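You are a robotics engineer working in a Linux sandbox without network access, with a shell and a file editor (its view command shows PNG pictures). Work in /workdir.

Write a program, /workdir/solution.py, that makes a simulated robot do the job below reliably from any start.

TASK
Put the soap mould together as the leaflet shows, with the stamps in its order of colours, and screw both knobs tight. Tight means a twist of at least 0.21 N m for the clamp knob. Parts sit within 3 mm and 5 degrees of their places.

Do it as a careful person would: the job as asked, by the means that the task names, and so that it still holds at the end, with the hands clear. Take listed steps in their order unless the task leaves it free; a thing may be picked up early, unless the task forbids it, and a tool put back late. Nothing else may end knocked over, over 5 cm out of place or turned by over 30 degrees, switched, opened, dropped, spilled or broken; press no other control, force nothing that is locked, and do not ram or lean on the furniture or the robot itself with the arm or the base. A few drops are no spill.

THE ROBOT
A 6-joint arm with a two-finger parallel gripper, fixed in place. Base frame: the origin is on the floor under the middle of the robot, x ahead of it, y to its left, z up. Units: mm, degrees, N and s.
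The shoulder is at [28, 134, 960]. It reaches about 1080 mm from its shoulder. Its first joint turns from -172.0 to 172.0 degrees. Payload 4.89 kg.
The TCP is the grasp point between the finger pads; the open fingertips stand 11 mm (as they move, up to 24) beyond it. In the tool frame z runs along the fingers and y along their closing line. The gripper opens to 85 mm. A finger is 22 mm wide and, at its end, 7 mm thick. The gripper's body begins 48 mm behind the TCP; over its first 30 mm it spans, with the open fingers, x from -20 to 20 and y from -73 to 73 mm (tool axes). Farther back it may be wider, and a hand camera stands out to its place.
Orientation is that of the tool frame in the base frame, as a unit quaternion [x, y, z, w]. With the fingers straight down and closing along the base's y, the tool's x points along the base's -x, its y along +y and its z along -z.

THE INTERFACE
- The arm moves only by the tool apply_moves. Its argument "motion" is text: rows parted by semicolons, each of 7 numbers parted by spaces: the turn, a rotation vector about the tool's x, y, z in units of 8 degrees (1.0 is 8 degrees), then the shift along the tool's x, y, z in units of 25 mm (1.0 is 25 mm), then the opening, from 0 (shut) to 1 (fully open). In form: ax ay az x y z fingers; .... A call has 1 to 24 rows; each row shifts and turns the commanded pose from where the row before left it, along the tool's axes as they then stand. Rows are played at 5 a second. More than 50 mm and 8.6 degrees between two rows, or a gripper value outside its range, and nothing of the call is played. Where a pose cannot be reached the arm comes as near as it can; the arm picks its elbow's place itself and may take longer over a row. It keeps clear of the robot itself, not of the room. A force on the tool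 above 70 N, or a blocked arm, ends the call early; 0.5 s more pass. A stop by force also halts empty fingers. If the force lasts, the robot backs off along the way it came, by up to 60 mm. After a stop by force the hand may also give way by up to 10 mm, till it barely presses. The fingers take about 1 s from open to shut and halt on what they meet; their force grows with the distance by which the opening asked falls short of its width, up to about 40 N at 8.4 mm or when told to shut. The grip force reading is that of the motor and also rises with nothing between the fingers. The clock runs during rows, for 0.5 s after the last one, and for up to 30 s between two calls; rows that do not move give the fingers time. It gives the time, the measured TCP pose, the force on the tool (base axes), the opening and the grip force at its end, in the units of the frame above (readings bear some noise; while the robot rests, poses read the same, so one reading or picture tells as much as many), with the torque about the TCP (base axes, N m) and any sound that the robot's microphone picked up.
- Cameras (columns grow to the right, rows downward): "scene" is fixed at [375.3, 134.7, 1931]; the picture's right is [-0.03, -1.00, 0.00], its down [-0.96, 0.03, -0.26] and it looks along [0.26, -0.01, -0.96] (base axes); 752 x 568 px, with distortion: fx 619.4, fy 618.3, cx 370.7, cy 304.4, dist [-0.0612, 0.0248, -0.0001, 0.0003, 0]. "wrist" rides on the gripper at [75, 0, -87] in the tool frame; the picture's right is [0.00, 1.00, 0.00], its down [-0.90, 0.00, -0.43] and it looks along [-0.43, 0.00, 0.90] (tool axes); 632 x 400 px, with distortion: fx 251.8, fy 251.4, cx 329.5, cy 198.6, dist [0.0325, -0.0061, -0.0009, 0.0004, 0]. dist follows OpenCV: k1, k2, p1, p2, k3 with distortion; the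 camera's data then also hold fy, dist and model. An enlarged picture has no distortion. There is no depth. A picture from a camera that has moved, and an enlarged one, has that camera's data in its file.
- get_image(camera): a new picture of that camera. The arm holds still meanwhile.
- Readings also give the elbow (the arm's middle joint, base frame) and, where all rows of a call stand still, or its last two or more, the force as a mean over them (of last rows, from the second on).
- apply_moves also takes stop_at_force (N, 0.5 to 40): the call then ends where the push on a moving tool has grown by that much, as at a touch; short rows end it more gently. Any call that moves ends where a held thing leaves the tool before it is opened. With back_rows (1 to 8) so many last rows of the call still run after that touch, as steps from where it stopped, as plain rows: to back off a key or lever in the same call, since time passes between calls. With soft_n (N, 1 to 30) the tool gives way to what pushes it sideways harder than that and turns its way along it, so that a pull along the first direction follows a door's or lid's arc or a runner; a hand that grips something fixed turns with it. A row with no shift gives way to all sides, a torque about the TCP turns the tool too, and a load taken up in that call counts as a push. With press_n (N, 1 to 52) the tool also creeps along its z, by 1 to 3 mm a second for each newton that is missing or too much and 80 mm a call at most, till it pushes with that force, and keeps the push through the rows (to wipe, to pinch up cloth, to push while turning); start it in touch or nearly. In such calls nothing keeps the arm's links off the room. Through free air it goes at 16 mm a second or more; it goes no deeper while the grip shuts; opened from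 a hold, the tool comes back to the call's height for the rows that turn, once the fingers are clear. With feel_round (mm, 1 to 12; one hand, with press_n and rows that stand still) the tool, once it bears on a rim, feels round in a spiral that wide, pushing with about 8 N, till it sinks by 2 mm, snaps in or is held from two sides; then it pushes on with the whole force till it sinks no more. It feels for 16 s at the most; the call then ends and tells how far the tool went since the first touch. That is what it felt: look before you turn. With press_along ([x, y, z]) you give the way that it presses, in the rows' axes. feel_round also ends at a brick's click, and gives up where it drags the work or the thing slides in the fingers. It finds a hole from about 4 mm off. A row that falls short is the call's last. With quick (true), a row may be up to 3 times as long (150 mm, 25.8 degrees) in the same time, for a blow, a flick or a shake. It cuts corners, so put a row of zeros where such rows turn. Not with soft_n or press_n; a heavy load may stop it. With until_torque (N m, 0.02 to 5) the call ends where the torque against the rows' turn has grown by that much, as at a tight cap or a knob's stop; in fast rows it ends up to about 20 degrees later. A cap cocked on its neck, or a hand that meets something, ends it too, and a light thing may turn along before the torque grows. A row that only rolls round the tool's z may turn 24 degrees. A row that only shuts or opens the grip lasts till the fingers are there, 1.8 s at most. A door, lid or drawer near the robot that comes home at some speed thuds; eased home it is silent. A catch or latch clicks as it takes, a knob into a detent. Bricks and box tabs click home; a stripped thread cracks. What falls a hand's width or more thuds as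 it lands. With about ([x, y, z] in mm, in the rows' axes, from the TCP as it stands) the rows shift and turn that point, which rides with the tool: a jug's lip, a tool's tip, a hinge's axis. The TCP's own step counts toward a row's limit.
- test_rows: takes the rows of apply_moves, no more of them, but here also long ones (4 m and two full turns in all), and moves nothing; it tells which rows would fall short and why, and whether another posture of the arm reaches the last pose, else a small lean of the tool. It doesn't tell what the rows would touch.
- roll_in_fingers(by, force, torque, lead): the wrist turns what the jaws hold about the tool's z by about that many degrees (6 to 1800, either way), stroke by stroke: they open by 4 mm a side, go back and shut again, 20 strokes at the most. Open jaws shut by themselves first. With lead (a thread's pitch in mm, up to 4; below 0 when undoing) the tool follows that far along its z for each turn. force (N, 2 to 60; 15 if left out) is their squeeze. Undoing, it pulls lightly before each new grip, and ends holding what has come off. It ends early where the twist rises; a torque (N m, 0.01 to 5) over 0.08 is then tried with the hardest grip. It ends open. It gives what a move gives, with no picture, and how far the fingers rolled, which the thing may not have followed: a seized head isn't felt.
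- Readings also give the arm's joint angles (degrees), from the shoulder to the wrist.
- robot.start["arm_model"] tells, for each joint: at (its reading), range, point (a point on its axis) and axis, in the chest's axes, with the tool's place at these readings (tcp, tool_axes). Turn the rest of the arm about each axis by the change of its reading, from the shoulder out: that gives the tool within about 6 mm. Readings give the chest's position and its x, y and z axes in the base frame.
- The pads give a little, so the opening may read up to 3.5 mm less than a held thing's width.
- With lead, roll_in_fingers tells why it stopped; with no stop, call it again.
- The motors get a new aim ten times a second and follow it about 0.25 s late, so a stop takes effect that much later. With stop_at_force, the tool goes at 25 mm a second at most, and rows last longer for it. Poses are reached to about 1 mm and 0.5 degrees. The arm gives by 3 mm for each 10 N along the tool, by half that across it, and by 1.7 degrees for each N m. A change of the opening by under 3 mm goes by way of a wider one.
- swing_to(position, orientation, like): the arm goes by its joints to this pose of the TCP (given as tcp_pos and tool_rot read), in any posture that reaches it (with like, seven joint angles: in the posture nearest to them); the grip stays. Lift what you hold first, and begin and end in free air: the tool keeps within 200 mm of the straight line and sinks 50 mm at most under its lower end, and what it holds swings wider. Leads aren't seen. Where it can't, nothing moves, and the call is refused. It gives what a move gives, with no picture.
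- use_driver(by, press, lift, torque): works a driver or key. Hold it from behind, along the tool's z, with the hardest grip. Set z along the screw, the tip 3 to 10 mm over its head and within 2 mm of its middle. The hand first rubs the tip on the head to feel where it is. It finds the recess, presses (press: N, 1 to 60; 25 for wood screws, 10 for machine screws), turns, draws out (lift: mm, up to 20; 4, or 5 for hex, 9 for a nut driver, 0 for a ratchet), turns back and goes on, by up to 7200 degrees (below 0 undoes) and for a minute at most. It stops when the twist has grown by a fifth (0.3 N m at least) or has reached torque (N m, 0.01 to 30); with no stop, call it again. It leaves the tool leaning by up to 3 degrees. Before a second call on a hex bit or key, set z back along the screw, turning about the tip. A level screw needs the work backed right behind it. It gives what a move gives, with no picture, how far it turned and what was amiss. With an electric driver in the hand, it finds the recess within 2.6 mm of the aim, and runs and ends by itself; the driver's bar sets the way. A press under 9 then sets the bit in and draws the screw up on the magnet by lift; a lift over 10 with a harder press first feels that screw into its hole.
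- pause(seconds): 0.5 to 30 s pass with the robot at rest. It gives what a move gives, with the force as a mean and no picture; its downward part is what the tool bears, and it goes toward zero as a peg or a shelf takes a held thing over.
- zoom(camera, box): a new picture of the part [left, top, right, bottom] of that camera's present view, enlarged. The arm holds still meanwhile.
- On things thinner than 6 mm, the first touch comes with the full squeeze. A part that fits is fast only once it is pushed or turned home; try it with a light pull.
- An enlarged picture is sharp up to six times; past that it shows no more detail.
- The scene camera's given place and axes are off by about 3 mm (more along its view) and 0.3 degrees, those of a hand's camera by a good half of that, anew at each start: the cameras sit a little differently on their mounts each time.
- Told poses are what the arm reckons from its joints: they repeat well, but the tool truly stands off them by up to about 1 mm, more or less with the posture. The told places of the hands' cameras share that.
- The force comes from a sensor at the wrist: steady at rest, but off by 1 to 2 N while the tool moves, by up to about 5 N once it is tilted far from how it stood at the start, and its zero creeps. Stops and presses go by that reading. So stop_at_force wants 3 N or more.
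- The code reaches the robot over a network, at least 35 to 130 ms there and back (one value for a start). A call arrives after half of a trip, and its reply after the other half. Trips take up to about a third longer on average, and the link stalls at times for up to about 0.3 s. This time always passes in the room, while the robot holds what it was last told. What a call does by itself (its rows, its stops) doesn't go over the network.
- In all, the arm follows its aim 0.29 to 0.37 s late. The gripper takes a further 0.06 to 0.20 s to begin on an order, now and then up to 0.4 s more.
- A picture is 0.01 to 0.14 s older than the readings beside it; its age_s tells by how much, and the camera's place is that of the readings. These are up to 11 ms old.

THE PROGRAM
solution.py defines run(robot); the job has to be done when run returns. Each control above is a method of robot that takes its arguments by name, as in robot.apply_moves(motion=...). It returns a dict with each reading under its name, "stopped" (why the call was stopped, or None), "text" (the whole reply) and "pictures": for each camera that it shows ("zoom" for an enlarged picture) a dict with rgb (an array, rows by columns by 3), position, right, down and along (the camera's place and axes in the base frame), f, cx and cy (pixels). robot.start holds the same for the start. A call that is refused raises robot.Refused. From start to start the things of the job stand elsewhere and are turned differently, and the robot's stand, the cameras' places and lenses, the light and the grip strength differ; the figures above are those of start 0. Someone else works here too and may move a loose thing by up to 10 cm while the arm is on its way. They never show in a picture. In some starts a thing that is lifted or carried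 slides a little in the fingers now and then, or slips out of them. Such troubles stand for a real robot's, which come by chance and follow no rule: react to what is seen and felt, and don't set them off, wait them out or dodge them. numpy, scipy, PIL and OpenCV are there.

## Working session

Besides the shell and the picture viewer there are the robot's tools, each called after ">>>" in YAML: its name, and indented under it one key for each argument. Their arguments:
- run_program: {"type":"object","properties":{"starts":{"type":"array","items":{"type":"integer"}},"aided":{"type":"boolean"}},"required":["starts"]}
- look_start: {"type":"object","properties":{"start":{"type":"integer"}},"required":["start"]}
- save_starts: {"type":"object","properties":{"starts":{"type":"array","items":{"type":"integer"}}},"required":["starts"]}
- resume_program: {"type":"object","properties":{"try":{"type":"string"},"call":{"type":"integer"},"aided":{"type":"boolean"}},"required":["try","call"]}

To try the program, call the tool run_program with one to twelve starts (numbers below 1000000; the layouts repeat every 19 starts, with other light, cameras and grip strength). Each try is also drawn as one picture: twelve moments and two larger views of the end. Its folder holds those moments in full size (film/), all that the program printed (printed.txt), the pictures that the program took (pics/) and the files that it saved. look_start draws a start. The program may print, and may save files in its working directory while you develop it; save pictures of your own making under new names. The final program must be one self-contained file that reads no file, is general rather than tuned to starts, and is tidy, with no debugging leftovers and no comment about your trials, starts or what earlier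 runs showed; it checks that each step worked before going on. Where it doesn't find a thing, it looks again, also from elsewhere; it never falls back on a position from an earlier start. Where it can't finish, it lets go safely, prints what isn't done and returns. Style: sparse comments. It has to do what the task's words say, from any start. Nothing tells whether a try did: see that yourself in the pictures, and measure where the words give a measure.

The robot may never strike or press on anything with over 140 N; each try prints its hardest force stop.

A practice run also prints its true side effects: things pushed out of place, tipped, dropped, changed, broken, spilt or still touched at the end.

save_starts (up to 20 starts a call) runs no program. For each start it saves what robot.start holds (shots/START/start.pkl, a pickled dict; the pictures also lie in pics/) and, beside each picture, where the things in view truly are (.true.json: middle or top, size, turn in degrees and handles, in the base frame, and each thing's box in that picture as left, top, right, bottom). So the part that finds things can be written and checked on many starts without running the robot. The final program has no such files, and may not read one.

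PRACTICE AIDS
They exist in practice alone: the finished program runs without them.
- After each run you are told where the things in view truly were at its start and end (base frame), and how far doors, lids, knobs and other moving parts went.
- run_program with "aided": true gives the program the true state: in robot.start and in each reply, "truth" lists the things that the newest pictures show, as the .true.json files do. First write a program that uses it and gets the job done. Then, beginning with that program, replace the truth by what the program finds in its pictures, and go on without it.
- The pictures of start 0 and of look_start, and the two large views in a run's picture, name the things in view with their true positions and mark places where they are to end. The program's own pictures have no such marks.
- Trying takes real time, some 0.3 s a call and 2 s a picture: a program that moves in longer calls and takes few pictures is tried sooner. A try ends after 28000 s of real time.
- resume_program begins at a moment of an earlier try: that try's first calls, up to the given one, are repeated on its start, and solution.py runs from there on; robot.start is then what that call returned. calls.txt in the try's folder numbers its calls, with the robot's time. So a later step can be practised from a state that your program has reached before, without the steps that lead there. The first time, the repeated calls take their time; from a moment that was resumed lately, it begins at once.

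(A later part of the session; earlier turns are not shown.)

```bash
cd /workdir && cat src/b_kit.py && cat src/f_find.py
```

```text
# ---------------------------------------------------------------- the kit
# The mould's frame lies in the middle of the base's top face, x pointing away from the red mark.
# A part's frame lies in its middle, x along its length, z up as it is fitted, slots toward +y.

MAT, TABLE = -18.0, -27.0
MAT_X, MAT_Y = (-238.0, 118.0), (-449.0, 449.0)
TABLE_X, TABLE_Y = (-278.0, 575.0), (-660.0, 660.0)
WALL_TOP = 40.0
STUD_Y, STUD_TOP = 139.0, 68.5
RACK_X, RACK_HEIGHT = (-105, -15), 13.0
RACK_SLOTS = {215: 11, 259: 11, 302: 5, 341: 5, 380: 5, 419: 5}  # places along y and widths
BENCH_HEIGHT = 740.0
HUES = {"green": 125, "blue": 220, "yellow": 47, "pink": 348}
MATERIALS = {  # hue, saturation and value, with the leaflet's paper at 200
    "green": ((105, 155), (0.22, 1), (40, 999)), "blue": ((205, 235), (0.36, 1), (40, 999)),
    "yellow": ((43, 62), (0.47, 1), (70, 999)), "pink": ((315, 359), (0.17, 0.55), (70, 999)),
    "brown": ((10, 29), (0.17, 0.62), (45, 190)), "wood": ((28, 45), (0.14, 0.55), (115, 999)),
    "white": ((0, 360), (0, 0.14), (150, 999)), "grey": ((0, 360), (0, 0.25), (0, 999)),
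    "black": ((0, 360), (0, 0.25), (0, 74)), "soot": ((0, 360), (0, 0.5), (0, 42)),
    "brass": ((33, 48), (0.62, 1), (60, 999))}


def edge(a, b, normal_1, normal_2, spacing=4.0):
    """Rows of point, direction and the normals of the two faces that meet there."""
    a, b = np.asarray(a, float), np.asarray(b, float)
    length = np.linalg.norm(b - a)
    margin = min(1.5, 0.3 * length) / length
    share = np.linspace(margin, 1 - margin, max(3, int(length / spacing)))[:, None]
    return np.hstack([a + share * (b - a), np.tile(np.r_[unit(b - a), normal_1, normal_2], (len(share), 1))])


def ring(centre, radius, slopes=(90, 90), count=24, lobes=0.0):
    """A round edge between two faces whose normals rise by these slopes."""
    turns = np.arange(count) * 2 * np.pi / count

    def rim(t):
        return (radius - lobes * (1 + np.cos(8 * t)))[:, None] * np.c_[np.cos(t), np.sin(t), 0 * t]

    along = unit(rim(turns + 1e-3) - rim(turns - 1e-3))
    normals = [np.cos(slope) * np.cross(along, Z) + np.sin(slope) * Z for slope in np.radians(slopes)]
    return np.hstack([centre + rim(turns), along, *normals])


def marking(xs, ys, spacing=4.0):
    corners = [(xs[i], ys[j], 0) for i, j in ((0, 0), (1, 0), (1, 1), (0, 1))]
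    return [edge(a, b, Z, Z, spacing) for a, b in zip(corners, corners[1:] + corners[:1])]


def prism(outline, depth, axes=(X, Y, Z)):
    """The edges of a counter-clockwise outline drawn out along the third axis."""
    u, v, w = axes
    corners = [a * u + b * v for a, b in outline]
    lines = []
    for a, b, c in zip(corners, corners[1:] + corners[:1], corners[2:] + corners[:2]):
        normal, following = unit(np.cross(b - a, w)), unit(np.cross(c - b, w))
        for face in (w, -w):
            lines.append(edge(a + face * depth / 2, b + face * depth / 2, face, normal))
        if np.cross(normal, following) @ w > 0:
            lines.append(edge(b - w * depth / 2, b + w * depth / 2, normal, following))
    return lines


def slotted(length, width, slots, depth, flipped=False):
    """A rectangle with slots, given as (place, width), in its upper side."""
    outline = [(-length / 2, -width / 2), (length / 2, -width / 2), (length / 2, width / 2)]
    for place, size in sorted(slots, reverse=True):
        outline += [(place + size / 2, width / 2), (place + size / 2, width / 2 - depth),
                    (place - size / 2, width / 2 - depth), (place - size / 2, width / 2)]
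    outline.append((-length / 2, width / 2))
    return [(-a, -b) for a, b in outline] if flipped else outline


class Shape:
    def __init__(self, name, size, lines, material, twins=(), disc=False, waist=0.0):
        self.name, self.size, self.material = name, np.array(size, float), material
        self.edges = np.vstack(lines)
        self.line = np.concatenate([[i] * len(rows) for i, rows in enumerate(lines)])
        self.twins = [np.eye(4)] + list(twins)  # turns that leave it the same
        self.flips = [np.eye(4), shift(z=2 * waist) @ turn(X, 180)]  # turns that leave it nearly the same
        self.disc, self.thin = disc, size[1] < 6
        self.solid = self.body = Solid(np.eye(4), self.size / 2, disc)  # the body hides its own far edges

    def stray(self, A, B):
        """How far any corner moves from one pose to the other."""
        corners = self.solid.skin(400)
        return np.linalg.norm(carry(A, corners) - carry(B, corners), axis=1).max()


def wall(name, size, slots):
    lines = prism(slotted(size[0], size[1], slots, 4), size[2])
    return Shape(name, size, lines, "wood", [turn(Y, 180)])


def divider(name, length, places, from_below):
    outline = slotted(length, 40, [(place, 4.5) for place in places], 20, from_below)
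    return Shape(name, (length, 4, 40), prism(outline, 4, (X, Z, -Y)), "white", [turn(Z, 180)])


def clamp_bar():
    lines = prism(slotted(185.4, 19.5, [(0, 169.5)], 7.5, True), 36, (X, Z, -Y))
    lines += [ring(9.75 * Z, 4.85), ring(-2.25 * Z, 4.85, (-90, -90))]
    bar = Shape("clamp bar", (185.4, 36, 19.5), lines, "brown", [turn(Z, 180)], waist=3.75)
    bar.body = block((-92.7, 92.7), (-18, 18), (-2.25, 9.75))
    bar.flips += [turn(X, 180), shift(z=3.75) @ turn(X, 180)]
    return bar


def stamp(colour):
    lines = [ring(4.5 * Z, 17, (90, 0), 48), ring(-6 * Z, 17, (-90, 0), 48)]
    return Shape(colour + " stamp", (34, 34, 12), lines, colour, [turn(Z, a) for a in range(15, 360, 15)], True, -0.75)


def knob():
    lines = [ring(9 * Z, 6.05), ring(9 * Z, 4.3), ring(-9 * Z, 4.3, (-90, -90)), ring(-9 * Z, 11.25, (0, -90), 40)]
    lines += [ring(z * Z, radius, slopes, 64, 0.96) for z, radius, slopes in (
        (8.9, 14.6, (90, 45)), (7.3, 16, (45, 0)), (-4.7, 16, (0, -45)), (-6.3, 14.6, (-45, -90)))]
    return Shape("knob", (32, 32, 18), lines, "black soot brass", [turn(Z, a) for a in range(45, 360, 45)], True, 1.3)


def mould_base():
    lines = marking((-97.9, 97.9), (-164.8, 164.8), 8) + marking((-97.9, -87.9), (-59.4, 59.4))[:3]
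    for x in (-78, 78):
        lines += marking((x - 6.1, x + 6.1), (-155.6, 155.6), 8)
    lines += [ring((x, y, 6.45), 3, count=16) for x, y in PEGS]
    lines += [ring((0, y, STUD_TOP), 3, count=16) for y in (-STUD_Y, STUD_Y)]
    base = Shape("base", (196, 330, 18), lines, "wood")
    base.solid = base.body = block((-98, 98), (-165, 165), (MAT, 0))
    return base


def leaflet_pose(x, y, yaw):
    """The leaflet standing with the middle of its foot at x, y; its own x runs to the right, its y up."""
    return shift(x, y, TABLE + 5) @ turn(Z, yaw - 90) @ turn(X, 60) @ shift(y=148.5)


PEGS = [(x, y) for x in (37, -37) for y in (90, 30, -30, -90)]  # in the leaflet's reading order
SIDE = wall("mould side", (309.4, 12, 45), [(-123, 10.5), (-60, 4.5), (0, 4.5), (60, 4.5), (123, 10.5)])
END = wall("mould end", (151, 10, 40), [(0, 4.5)])
LONG = divider("long divider", 243, (-60, 0, 60), False)
SHORT = divider("short divider", 151, (0,), True)
BOARDS = (SIDE, END, LONG, SHORT)
BAR, KNOB, BASE = clamp_bar(), knob(), mould_base()
STAMPS = {colour: stamp(colour) for colour in HUES}
LEAFLET = Shape("leaflet", (420, 297, 2), marking((-210, 210), (-148.5, 148.5), 10), "white")
LEAFLET_ROOM = block((-290, 290), (-150, 170), (-200, 35)).moved(leaflet_pose(150, 0, 0))  # where the leaflet may stand
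KIT = {SIDE: 2, END: 2, LONG: 1, SHORT: 3, BAR: 2, KNOB: 2, **{shape: 2 for shape in STAMPS.values()}}


class Place:
    """Where a part belongs, and how far above that it meets its peg, slot or stud.

    A board goes in corner first. tipping holds its roll and pitch, how far short of the slot's corner it starts,
    along and across, and how far it is pushed against the slot's end.
    """

    def __init__(self, shape, T, mouth, tipping=None):
        self.shape, self.T, self.mouth, self.tipping = shape, T, mouth, tipping


def places(order):
    """The leaflet's steps, given its order of colours."""
    return ([Place(STAMPS[colour], shift(x, y, 6), 6.5) for colour, (x, y) in zip(order, PEGS)]
            + [Place(SIDE, shift(78 * s, 0, 17.5) @ turn(Z, 90 * s), 5, (8, 1, 1.8, 1.8, 1)) for s in (1, -1)]
            + [Place(END, shift(0, 123 * s, 20) @ turn(Z, 90 + 90 * s), 40, (8, 2, 1.2, 1.8, 0.7)) for s in (1, -1)]
            + [Place(LONG, shift(0, 0, 20) @ turn(Z, 90), 40, (10, 1.3, 1.5, 1.6, 1))]
            + [Place(SHORT, shift(0, y, 20), 40, (10, 2, 1.2, 1.6, 0.7)) for y in (0, 60, -60)]
            + [Place(BAR, shift(0, STUD_Y * s, 42.25), STUD_TOP - 40) for s in (1, -1)]
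            + [Place(KNOB, shift(0, STUD_Y * s, 61), STUD_TOP - 52) for s in (1, -1)])


def surroundings():
    """The table and the walls round it."""
    return ([block(TABLE_X, TABLE_Y, (TABLE - 60, TABLE)), block((TABLE_X[1] + 10, 800), (-800, 800), (-800, 1500))]
            + [block((-1500, 800), (sign * 672, sign * 900), (-800, 1500)) for sign in (-1, 1)])


def fixtures():
    """The mat, the base and the rack, in the mould's frame."""
    solids = [block(MAT_X, MAT_Y, (TABLE - 5, MAT)), BASE.solid]
    for sign in (-1, 1):
        solids.append(block((-4, 4), (sign * STUD_Y - 4, sign * STUD_Y + 4), (0, STUD_TOP), True))
        solids += [block((x * 74, x * 111), (sign * 140, sign * 178), (MAT, MAT + 10)) for x in (-1, 1)]
    solids += [block((x - 3.5, x + 3.5), (y - 3.5, y + 3.5), (0, 6.5), True) for x, y in PEGS]
    for x, (y, slot), s in itertools.product(RACK_X, RACK_SLOTS.items(), (-1, 1)):
        solids.append(block((x - 8, x + 8), (y + s * slot / 2, y + s * (slot / 2 + 7)), (MAT, MAT + RACK_HEIGHT)))
    return solids


# ---------------------------------------------------------------- finding things

class Mosaic:
    """The pictures from one place, laid out on a level plane; rows run along its x, columns along its y."""

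    def __init__(self, views, frame, xs, ys, grain=1.0):
        self.plane = frame @ shift(xs[0], ys[0]) @ np.diag([grain, grain, 1, 1])
        self.eye = views[0].T[:3, 3]
        size = int((ys[1] - ys[0]) / grain), int((xs[1] - xs[0]) / grain)
        total, weight = np.zeros(size[::-1] + (3,), np.float32), np.zeros(size[::-1], np.float32)
        for view in views:
            plane = inv(view.T) @ self.plane
            lens = np.array([[view.f, 0, view.centre[0]], [0, view.f, view.centre[1]], [0, 0, 1]])
            warp = functools.partial(cv2.warpPerspective, M=lens @ plane[:3, [1, 0, 3]], dsize=size,
                                     flags=cv2.INTER_LINEAR | cv2.WARP_INVERSE_MAP)
            ahead = np.add.outer(plane[2, 0] * np.arange(size[1]), plane[2, 1] * np.arange(size[0])) + plane[2, 3] > 0
            share = warp(cv2.distanceTransform(view.free(), cv2.DIST_L1, 3)) * ahead
            blur = max(0.1, 0.4 * grain * view.f / abs(carry(inv(frame), view.T[:3, 3])[2]))
            total += warp(cv2.GaussianBlur(view.rgb, (0, 0), blur)) * share[..., None]
            weight += share
        self.valid = weight > 1
        self.rgb = np.rint(total / np.maximum(weight, 1e-3)[..., None]).astype(np.uint8)

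    def place(self, pixel):
        return carry(self.plane, (*pixel, 0))

    def pixels(self, points):
        """Where the sight lines to these points meet the plane."""
        eye, local = (carry(np.linalg.inv(self.plane), some) for some in (self.eye, points))
        return eye[:2] + (local[..., :2] - eye[:2]) * eye[2] / (eye[2] - local[..., 2:])

    def sample(self, image, pixels):
        grid = pixels.astype(np.float32).reshape(len(pixels), -1, 2)
        return cv2.remap(image, grid[..., 1], grid[..., 0], cv2.INTER_LINEAR).reshape(*pixels.shape[:-1], -1)

    def segments(self):
        """The ends of the straight edges."""
        ends = cv2.createLineSegmentDetector().detect(self.rgb[..., 0].copy())[0]
        return [] if ends is None else list(ends.reshape(-1, 2, 2)[..., ::-1].astype(float))

    def edge_field(self):
        """Each pixel's edge as a vector at twice its normal's angle, at most 1 long."""
        logs = np.log(self.rgb + np.float32(25))
        down, across = (cv2.Scharr(logs, cv2.CV_32F, dx, 1 - dx, scale=1 / 32) for dx in (0, 1))
        field = np.dstack([(down ** 2 - across ** 2).sum(2), 2 * (down * across).sum(2)])
        inside = cv2.erode(self.valid.astype(np.uint8), np.ones((3, 3)))
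        return field * (inside / (np.linalg.norm(field, axis=2) + 0.06 ** 2))[..., None]


def hsv(rgb):
    """Hue in degrees, saturation and value."""
    rgb = np.asarray(rgb, np.float32)
    return np.moveaxis(cv2.cvtColor(rgb.reshape(-1, 1, 3) + 1, cv2.COLOR_RGB2HSV).reshape(rgb.shape), -1, 0)


def patches(mask, least):
    """The pixels of each connected patch."""
    labels, _ = ndimage.label(cv2.morphologyEx(mask.astype(np.uint8), cv2.MORPH_OPEN, np.ones((3, 3))))
    found = [np.argwhere(labels[box] == n + 1) + (box[0].start, box[1].start)
             for n, box in enumerate(ndimage.find_objects(labels))]
    return [pixels for pixels in found if len(pixels) >= least]


def find_base(views):
    """The base's pose, by its red mark."""
    mosaic = Mosaic(views, shift(z=BENCH_HEIGHT - TABLE), (250, 1100), (-450, 900))
    hue, saturation, _ = hsv(mosaic.rgb)
    for pixels in patches(mosaic.valid & (np.abs((hue + 182) % 360 - 180) < 16) & (saturation > 0.35), 500):
        middle = pixels.mean(0)
        spread, axes = np.linalg.eigh(np.cov(pixels.T))
        width, length = np.sqrt(12 * spread)
        if width < 16 and 100 < length < 135:
            place = mosaic.place(middle)
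            T = shift(*place) @ turn(Z, bearing(axes[:, 0] * np.sign(axes[:, 0] @ place[:2]))) @ shift(x=93)
            T, backing = fit(BASE, T, views, slack=(6, 6, 6, 0.3, 0.3, 2), search=8, reaches=(5, 3, 2, 1))
            if backing > 0.5:
                return T
    return None


def find_leaflet(view, frame):
    """The leaflet's pose, by its pale margin against the table."""
    logs = np.log(view.rgb + np.float32(10))
    pale = cv2.GaussianBlur(logs[..., 2] - logs[..., 0], (0, 0), 1.5)
    rim, outward = [], []
    for x in np.linspace(-200, 200, 16):
        rim, outward = rim + [(x, -148.5, 0)], outward + [-Y]
    for y, side in itertools.product(np.linspace(-140, 20, 10), (-1, 1)):
        rim, outward = rim + [(210 * side, y, 0)], outward + [side * X]
    places = np.array([(x, y, 0) for x in range(100, 300, 4) for y in range(-140, 140, 4)], float)
    best = -np.inf, None
    for yaw in np.arange(-24, 24, 1.5):
        lead = 0
        for step in (-10, 8):
            points = carry(leaflet_pose(0, 0, yaw), np.add(rim, step * np.array(outward))) + places[:, None]
            pixels = view.project(carry(frame, points)).astype(np.float32)
            lead = lead - np.sign(step) * cv2.remap(pale, pixels[..., 0], pixels[..., 1], cv2.INTER_LINEAR,
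                                                    borderMode=cv2.BORDER_REPLICATE).mean(1)
        if lead.max() > best[0]:
            best = lead.max(), frame @ leaflet_pose(*places[lead.argmax(), :2], yaw)
< truncated lines 290-417 >
... - ends[0])[::-1] * (1, -1))
                sights = [mosaic.place(end) - mosaic.eye for end in ends]
                if np.linalg.norm(sights[0] - sights[1]) > 30 and mosaic.sample(maps, beside)[:, 2].max() > 0.5:
                    a, b = (mosaic.eye + np.outer(heights - mosaic.eye[2], sight / sight[2]) for sight in sights)
                    a, b = np.repeat(a, len(b), 0), np.tile(b, (len(a), 1))
                    strength = self.along(a, b, 8)[0] - 0.05 * np.abs(unit(b - a)[:, 2])
                    a, b = a[strength.argmax()], b[strength.argmax()]
                    if strength.max() > 0.4 and self.obstacles.room((a + b)[None] / 2) > 3:
                        found.append((a, b))
        return found

    def board(self, a, b):
        """The score and pose of the likeliest board that has this for a part of a long edge."""
        length, thickness, width = self.size
        along, rolls = unit(b - a), np.radians(np.arange(0, 360, 3))[:, None]
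        level = unit(np.cross(Z, along))
        ways = np.cos(rolls) * level + np.sin(rolls) * np.cross(along, level)
        strength = self.along(a + width * ways, b + width * ways, 12)[0]
        across = ways[np.argmax(strength * self.along(a + 0.2 * width * ways, b + 0.8 * width * ways, 12)[1])]
        middles = (a + b + width * across) / 2 + np.outer(np.arange(-length / 2, length / 2, 1.5), along)
        best = np.array([middles[self.score(middles, along, across).argmax()], along, across])
        for spread in (2.5, 2.5, 2, 1.5, 1.5, 1, 0.7):
            noise = np.random.normal(0, spread, (3, 300, 3)) * np.reshape((1, 2 / length, 1 / width), (3, 1, 1))
            middles, alongs, acrosses = best[:, None] + noise * np.linspace(0, 1, 300)[:, None]
            poses = np.array([middles, unit(alongs), unit(np.cross(np.cross(alongs, acrosses), alongs))])
            scores = self.score(*poses)
            best = poses[:, scores.argmax()]
        middle, along, across = best
        T = pose(np.c_[along, np.cross(across, along), across], middle)
        behind = np.sign(T[:3, 1] @ (middle - self.mosaics[0].eye)) * thickness / 2
        return scores.max(), T @ shift(y=behind) @ self.stance

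    def boards(self):
        return [found for found in itertools.starmap(self.board, self.edges()) if found[0] > 0.3]


def upward(T):
    """Which of a part's axes is nearest to upright."""
    return int(np.abs(T[2, :3]).argmax())


def colour_match(shape, T, views, solids, white):
    """The share of the part's upper face that has its colour."""
    up = upward(T)
    grid = np.array(list(itertools.product((-0.8, -0.45, 0.45, 0.8), repeat=3))) * shape.size / 2
    if shape.disc and up != 2:
        T, up = T @ turn(Z, bearing(T[2, :2])), 0
    if shape.disc:
        grid *= 0.8 if up == 2 else 0.4
    grid[:, up] = np.sign(T[2, up]) * shape.size[up] / 2
    points = carry(T, grid)
    near = [solid for solid in solids if solid.distance(T[:3, 3]) < shape.size.max() / 2 + 120]
    seen = [points[view.shows(points, near, -0.5)] for view in views]
    colours = [view.colours(some) for view, some in zip(views, seen) if len(some)]
    material = shape.material + " grey" * (shape is KNOB)  # a knob's top mirrors the light
    return looks_like(material, np.vstack(colours) * (200 / white)).mean() if colours else 0.5


def rest_poses(shape, T, solids):
    """The ways that a part could lie at about T, level or leaning on what is under it."""
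    obstacles, up = Obstacles(solids), upward(T)
    level = pose((swing(T[:3, up] * np.sign(T[2, up]), Z) @ T)[:3, :3], T[:3, 3])
    foot = shape.solid.skin(max(2.5, shape.size.max() / 60)) @ level[:3, :3].T
    foot = foot[foot[:, 2] < foot[:, 2].min() + 0.01] * (1, 1, 0)
    found = []
    for nudge in (0 * X, 5 * X, -5 * X, 5 * Y, -5 * Y):
        heights = obstacles.ground(T[:3, 3] + nudge + foot + (shape.size[up] / 2 + 8) * Z)
        plane = optimize.linprog([0, 0, 1], -foot - Z, -heights, bounds=(None, None)).x
        if plane is not None:
            normal = unit(np.r_[-plane[:2], 1])
            rest = pose((swing(Z, normal) @ level)[:3, :3], (*T[:2, 3], plane[2] + shape.size[up] / 2 / normal[2]))
            if (abs(rest[2, 3] - T[2, 3]) < max(11, shape.size[0] / 8)
                    and all(np.any(np.array(apart(rest, old)) > (2, 2.5)) for old in found)):
                found.append(rest)
    return found


class Sighting:
    """Some views of one part."""

    def __init__(self, shape, views, solids, white):
        self.shape, self.views, self.solids, self.white = shape, views, solids, white

    def fit(self, T, slack, reaches=(1.8, 1.2, 0.7, 0.5), search=0.0, by_colour=True):
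        """The pose near T that fits best, and how sure it is by edges and colour."""
        T, backing = fit(self.shape, T, self.views, self.solids, slack, search, reaches)
        if by_colour:
            backing *= min(1, 0.3 + colour_match(self.shape, T, self.views, self.solids, self.white) / 0.8)
        return T, backing

    def best(self, fits):
        return max(fits, key=lambda found: found[1] + self.shape.disc * np.interp(found[0][2, 2], (0, 1), (0, 0.06)))

    def cross_edges(self, T):
        return tally(traces_of(self.shape, T, self.views, self.solids, lengthwise=False), T)

    def slots_shown(self, T):
        """How well the edges across a board bear this pose out: they alone tell where its slots are."""
        found, total = self.cross_edges(T)
        return found - total / 2

    def held(self, hold):
        """How a part that sat like this sits in the fingers now, and how sure that is.

        It may have sunk, shifted and pivoted between the pads; of two poses that look alike, the nearer is believed.
        """
        shape, tool, across = self.shape, self.views[0].tool, np.abs(hold[1, :3]) > 0.7
        down = tool[:3, :3] @ unit(tool[2, :3] * (-1, 0, -1))
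        level, pads = np.cross(down, tool[:3, 1]), carry(tool, 16 * Z)
        loose = 6 if shape.disc else 1

        def refit(guess, give, spin, reaches=(1.5, 1, 0.6, 0.5)):
            slack = np.r_[np.where(across, 0.5, give), np.where(across, spin, 0.5)]
            return fit(shape, guess, self.views, self.solids, slack, 0, reaches)

        def merit(guess):
            way, turned = carry(guess @ inv(T), pads) - pads, apart(guess, T)[1] / loose
            sunk = np.interp(way @ down, (-3, 0, 1, 6), (2, 0.2, 0, 1))
            doubt = min(0.3 * (way @ level) ** 2, 4.8 / loose) + sunk + min(0.3 * turned, 1)
            return tally(traces, guess, strict=True)[0] - doubt

        T, _ = refit(tool @ hold, 0.1, 0.1, (2.5, 1.5, 0.8, 0.5))
        traces = traces_of(shape, T, self.views, self.solids)
        pivots = [about(pads, turn(tool[:3, 1], pitch * min(loose, 2.5))) for pitch in np.arange(-13.5, 14, 1.5)]
        asides = [shift(*aside * level) for aside in np.arange(-9, 9.1, 1.5) if abs(aside) > 2]
        guesses = []
        for steps, count in ((pivots, 10), (asides, 3)):
            poses = [shift(*drop * down) @ step @ T for drop in np.arange(-3, 16, 1.5) for step in steps]
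            guesses += sorted(poses, key=merit)[-count:]
        unmoved = refit(T, 0.5, 0.3 * loose)
        slid = max((refit(guess, 1.5, 1.5 * loose, (2.5, 1.5, 0.8, 0.5)) for guess in guesses),
                   key=lambda found: merit(found[0]))
        clear = merit(slid[0]) > merit(unmoved[0]) + 0.6 and shape.stray(slid[0], T) > 2.2
        T, sureness = slid if clear else unmoved
        return inv(tool) @ T, sureness

    def wrong_way_up(self, T):
        """A stamp's top bears a pattern; its underside is plain, with a dark hole."""
        span, votes = np.arange(-14, 14.1, 0.25), 0
        radius = np.hypot(span[:, None], span)
        band = (radius > 7.5) & (radius < 13)
        for view in self.views:
            facing = unit(carry(inv(T), view.T[:3, 3]))[2]
            face = carry(T, np.stack(np.broadcast_arrays(span[:, None], span, 5.25 * np.sign(facing)), -1))
            light = np.log(view.colours(face).max(2) + 10)
            relief = np.abs(ndimage.gaussian_filter(light, 1.2) - ndimage.gaussian_filter(light, 6))
            plain = np.percentile(relief[band], 90) < 0.04
            holed = np.median(light[band]) - np.median(light[radius < 2.5]) > 0.1
            votes += facing * abs(facing) * (-1 if plain and holed else 1)
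        return bool(votes < 0)

    def locate(self, guesses, search):
        slack = (4, 4, 3, 6, 6, 10) if self.shape.disc else (4, 4, 3, 3, 3, 3)
        return self.best(self.fit(guess, slack, reaches, radius) for guess in guesses
                         for radius, reaches in ((0, (1.8, 1.2, 0.7)), (search, (3, 2, 1.2, 0.7))))

    def other_stances(self, T):
        """A disc at about T, lying flat and standing on its rim; a board, leaning or turned over."""
        size, up = self.shape.size, upward(T)
        if not self.shape.disc:
            foot = T[:3, 3] - size[up] / 2 * Z
            leans = [about(foot, turn(T[:3, 2 * (up == 0)], lean)) @ T for lean in (-6, -3, 3, 6)]
            return leans + [T @ flip for flip in self.shape.flips[1:]]
        foot = shift(*T[:2, 3], Obstacles(self.solids).ground(T[None, :3, 3] + 10 * Z)[0])
        return [raised(foot, size[2] / 2) @ turn(X, roll) for roll in (0, 180)] + [
            raised(foot, size[0] / 2) @ turn(Z, yaw) @ turn(Y, 90) for yaw in range(0, 180, 20)]

    def slid_along(self, T):
        """A board at T, moved along its length to where the edges across it fit best."""
        traces = traces_of(self.shape, T, self.views, self.solids, lengthwise=False)
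        return T @ twist(slide(traces, T, np.outer(np.arange(-16, 16.1, 0.5), np.eye(6)[0]), 18))

    def recognise(self, T, search):
        """Like fit, for a part that lies loose and may be tilted or either way up."""
        shape = self.shape
        found = self.locate([T] + rest_poses(shape, T, self.solids), search)
        if found[1] < 0.8:
            found = self.best([found, self.locate(self.other_stances(T), 10 if shape.disc else search)])
        spins = [turn(Z, yaw) for yaw in ((0, 15, 30) if shape is KNOB else (0,))]
        guesses = [found[0] @ flip @ spin for flip in shape.flips for spin in spins]
        guesses += [] if shape.disc else [self.slid_along(guess) for guess in guesses]
        fits = [self.fit(guess, (2, 2, 2, 2, 2, 8)) for guess in guesses]
        if shape is KNOB:
            T, sureness = self.best(fits)
        elif shape.disc:
            T, sureness = fits[self.wrong_way_up(found[0])]
        else:
            T, sureness = max(fits, key=lambda found: found[1] + self.slots_shown(found[0]) / 50)
        resting = [self.fit(guess, (1, 1, 0.5, 0.5, 0.5, 2)) for guess in rest_poses(shape, T, self.solids)]
        T, sureness = max([(T, sureness - 0.03)] + resting, key=lambda found: found[1])
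        return T, sureness - self.doubt(T)

    def doubt(self, T):
        """It speaks against a pose if it hangs in the air, or if only a board's long edges bear it out."""
        afloat = Obstacles(self.solids).room(carry(T, self.shape.solid.skin(6)))
        found, total = self.cross_edges(T)
        share = 1 if self.shape.disc else (found + 1.3) / (total + 2)
        return np.interp(afloat, (3, 25), (0, 0.25)) + np.interp(share, (0.6, 0.82), (0.18, 0))


def take_stock(stations, bench, xs, ys, white, heights):
    """Adds to the bench's list the missing parts that lie on this stretch of the table, at one of these heights."""
    views = sum(stations, [])
    layer = functools.lru_cache(6)(lambda z: Layer(stations, bench.frame @ shift(z=z), xs, ys, white))

    def explained(shape, T):
        """The share of the sight lines through a part at T that meet a listed part of the same material."""
        alike, shares = [part.solid for part in bench.parts if part.shape.material == shape.material], []
        for point in carry(T, np.outer([0] if shape.disc else np.linspace(-0.4, 0.4, 5), X) * shape.size):
            eyes = np.array([view.T[:3, 3] for view in views if view.frames(view.project(point))] or [point + 400 * Z])
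            shares.append(np.any([solid.hides(eyes, 2 * point - eyes, 3) for solid in alike], axis=0).mean())
        return np.mean(shares)

    def level_hints(shape):
        if shape.disc:
            tops = {15 * round((z + 0.6 * shape.size[2]) / 15) for z in heights}
            return [hint for z in tops for hint in layer(z).discs(shape)]
        return [(score, T @ shift(z=-shape.size[up] / 2) @ turn(X, 90 * (2 - up)))
                for up in (2, 1) for z in {5 * round((z + shape.size[up]) / 5) for z in heights}
                for score, T in layer(z).rectangles(shape.material, shape.size[0], shape.size[3 - up])]

    def other_hints(shape):
        last_seen = [(0.6, part.T) for part in bench.gone if part.shape is shape][-2:]
        return last_seen + ([] if shape.disc else Leaning(layer(10), shape, Obstacles(bench.solids())).boards())

    def taken(shape, T):
        core = carry(T, np.outer(np.linspace(-0.3, 0.3, 9), X) * shape.size)
        inside = [part.solid.distance(core) < shape.size.min() / 4 for part in bench.parts]
        inside += [bench.leaflet.distance(core) < 6, BASE.solid.distance(bench.local(core)) < 0]
        x, y, z = bench.local(T[:3, 3])
        return (np.any(inside, axis=0).mean() > 0.5 or x < TABLE_X[0] - 6 or abs(y) > TABLE_Y[1] - 10 or z < TABLE - 10
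                or sum(part.shape is shape and apart(part.T, T)[0] < 12 for part in bench.gone) > 1)

    def add(shape, T):
        if bench.missing(shape) and not taken(shape, T):
            bench.parts.append(Part(shape, T))

    def weighed(shape, hints):
        """Closer looks at the likeliest hints, each with its merit."""
        sighting, tried = Sighting(shape, views, bench.solids(), white), []
        tries = 16 if shape is KNOB else 2 + 2 * bench.missing(shape)
        discount = ((0, 1), (0, 1)) if shape.disc else ((0.5, 0.9), (0, 0.4))
        hints = [(score - np.interp(explained(shape, T), *discount), T) for score, T in hints]
        for score, T in sorted(hints, key=lambda hint: -hint[0]):
            fresh = all(apart(T, old)[0] > 12 for old in tried) and not taken(shape, T)
            if fresh and len(tried) < tries and bench.missing(shape):
                tried.append(T)
                T, sureness = sighting.recognise(T, 4)
                if shape.disc and sureness > 0.8:
                    add(shape, T)
                elif sureness > 0.48:
                    yield sureness + score / 3, T

    for shape in sorted(KIT, key=lambda shape: -shape.size[0]):
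        found = []
        for hints, enough in ((level_hints, 1.07), (other_hints, 0.66)):
            if bench.missing(shape):
                found += weighed(shape, hints(shape))
            for merit, T in sorted(found, key=lambda pair: -pair[0]):
                if merit > enough:
                    add(shape, T)
```

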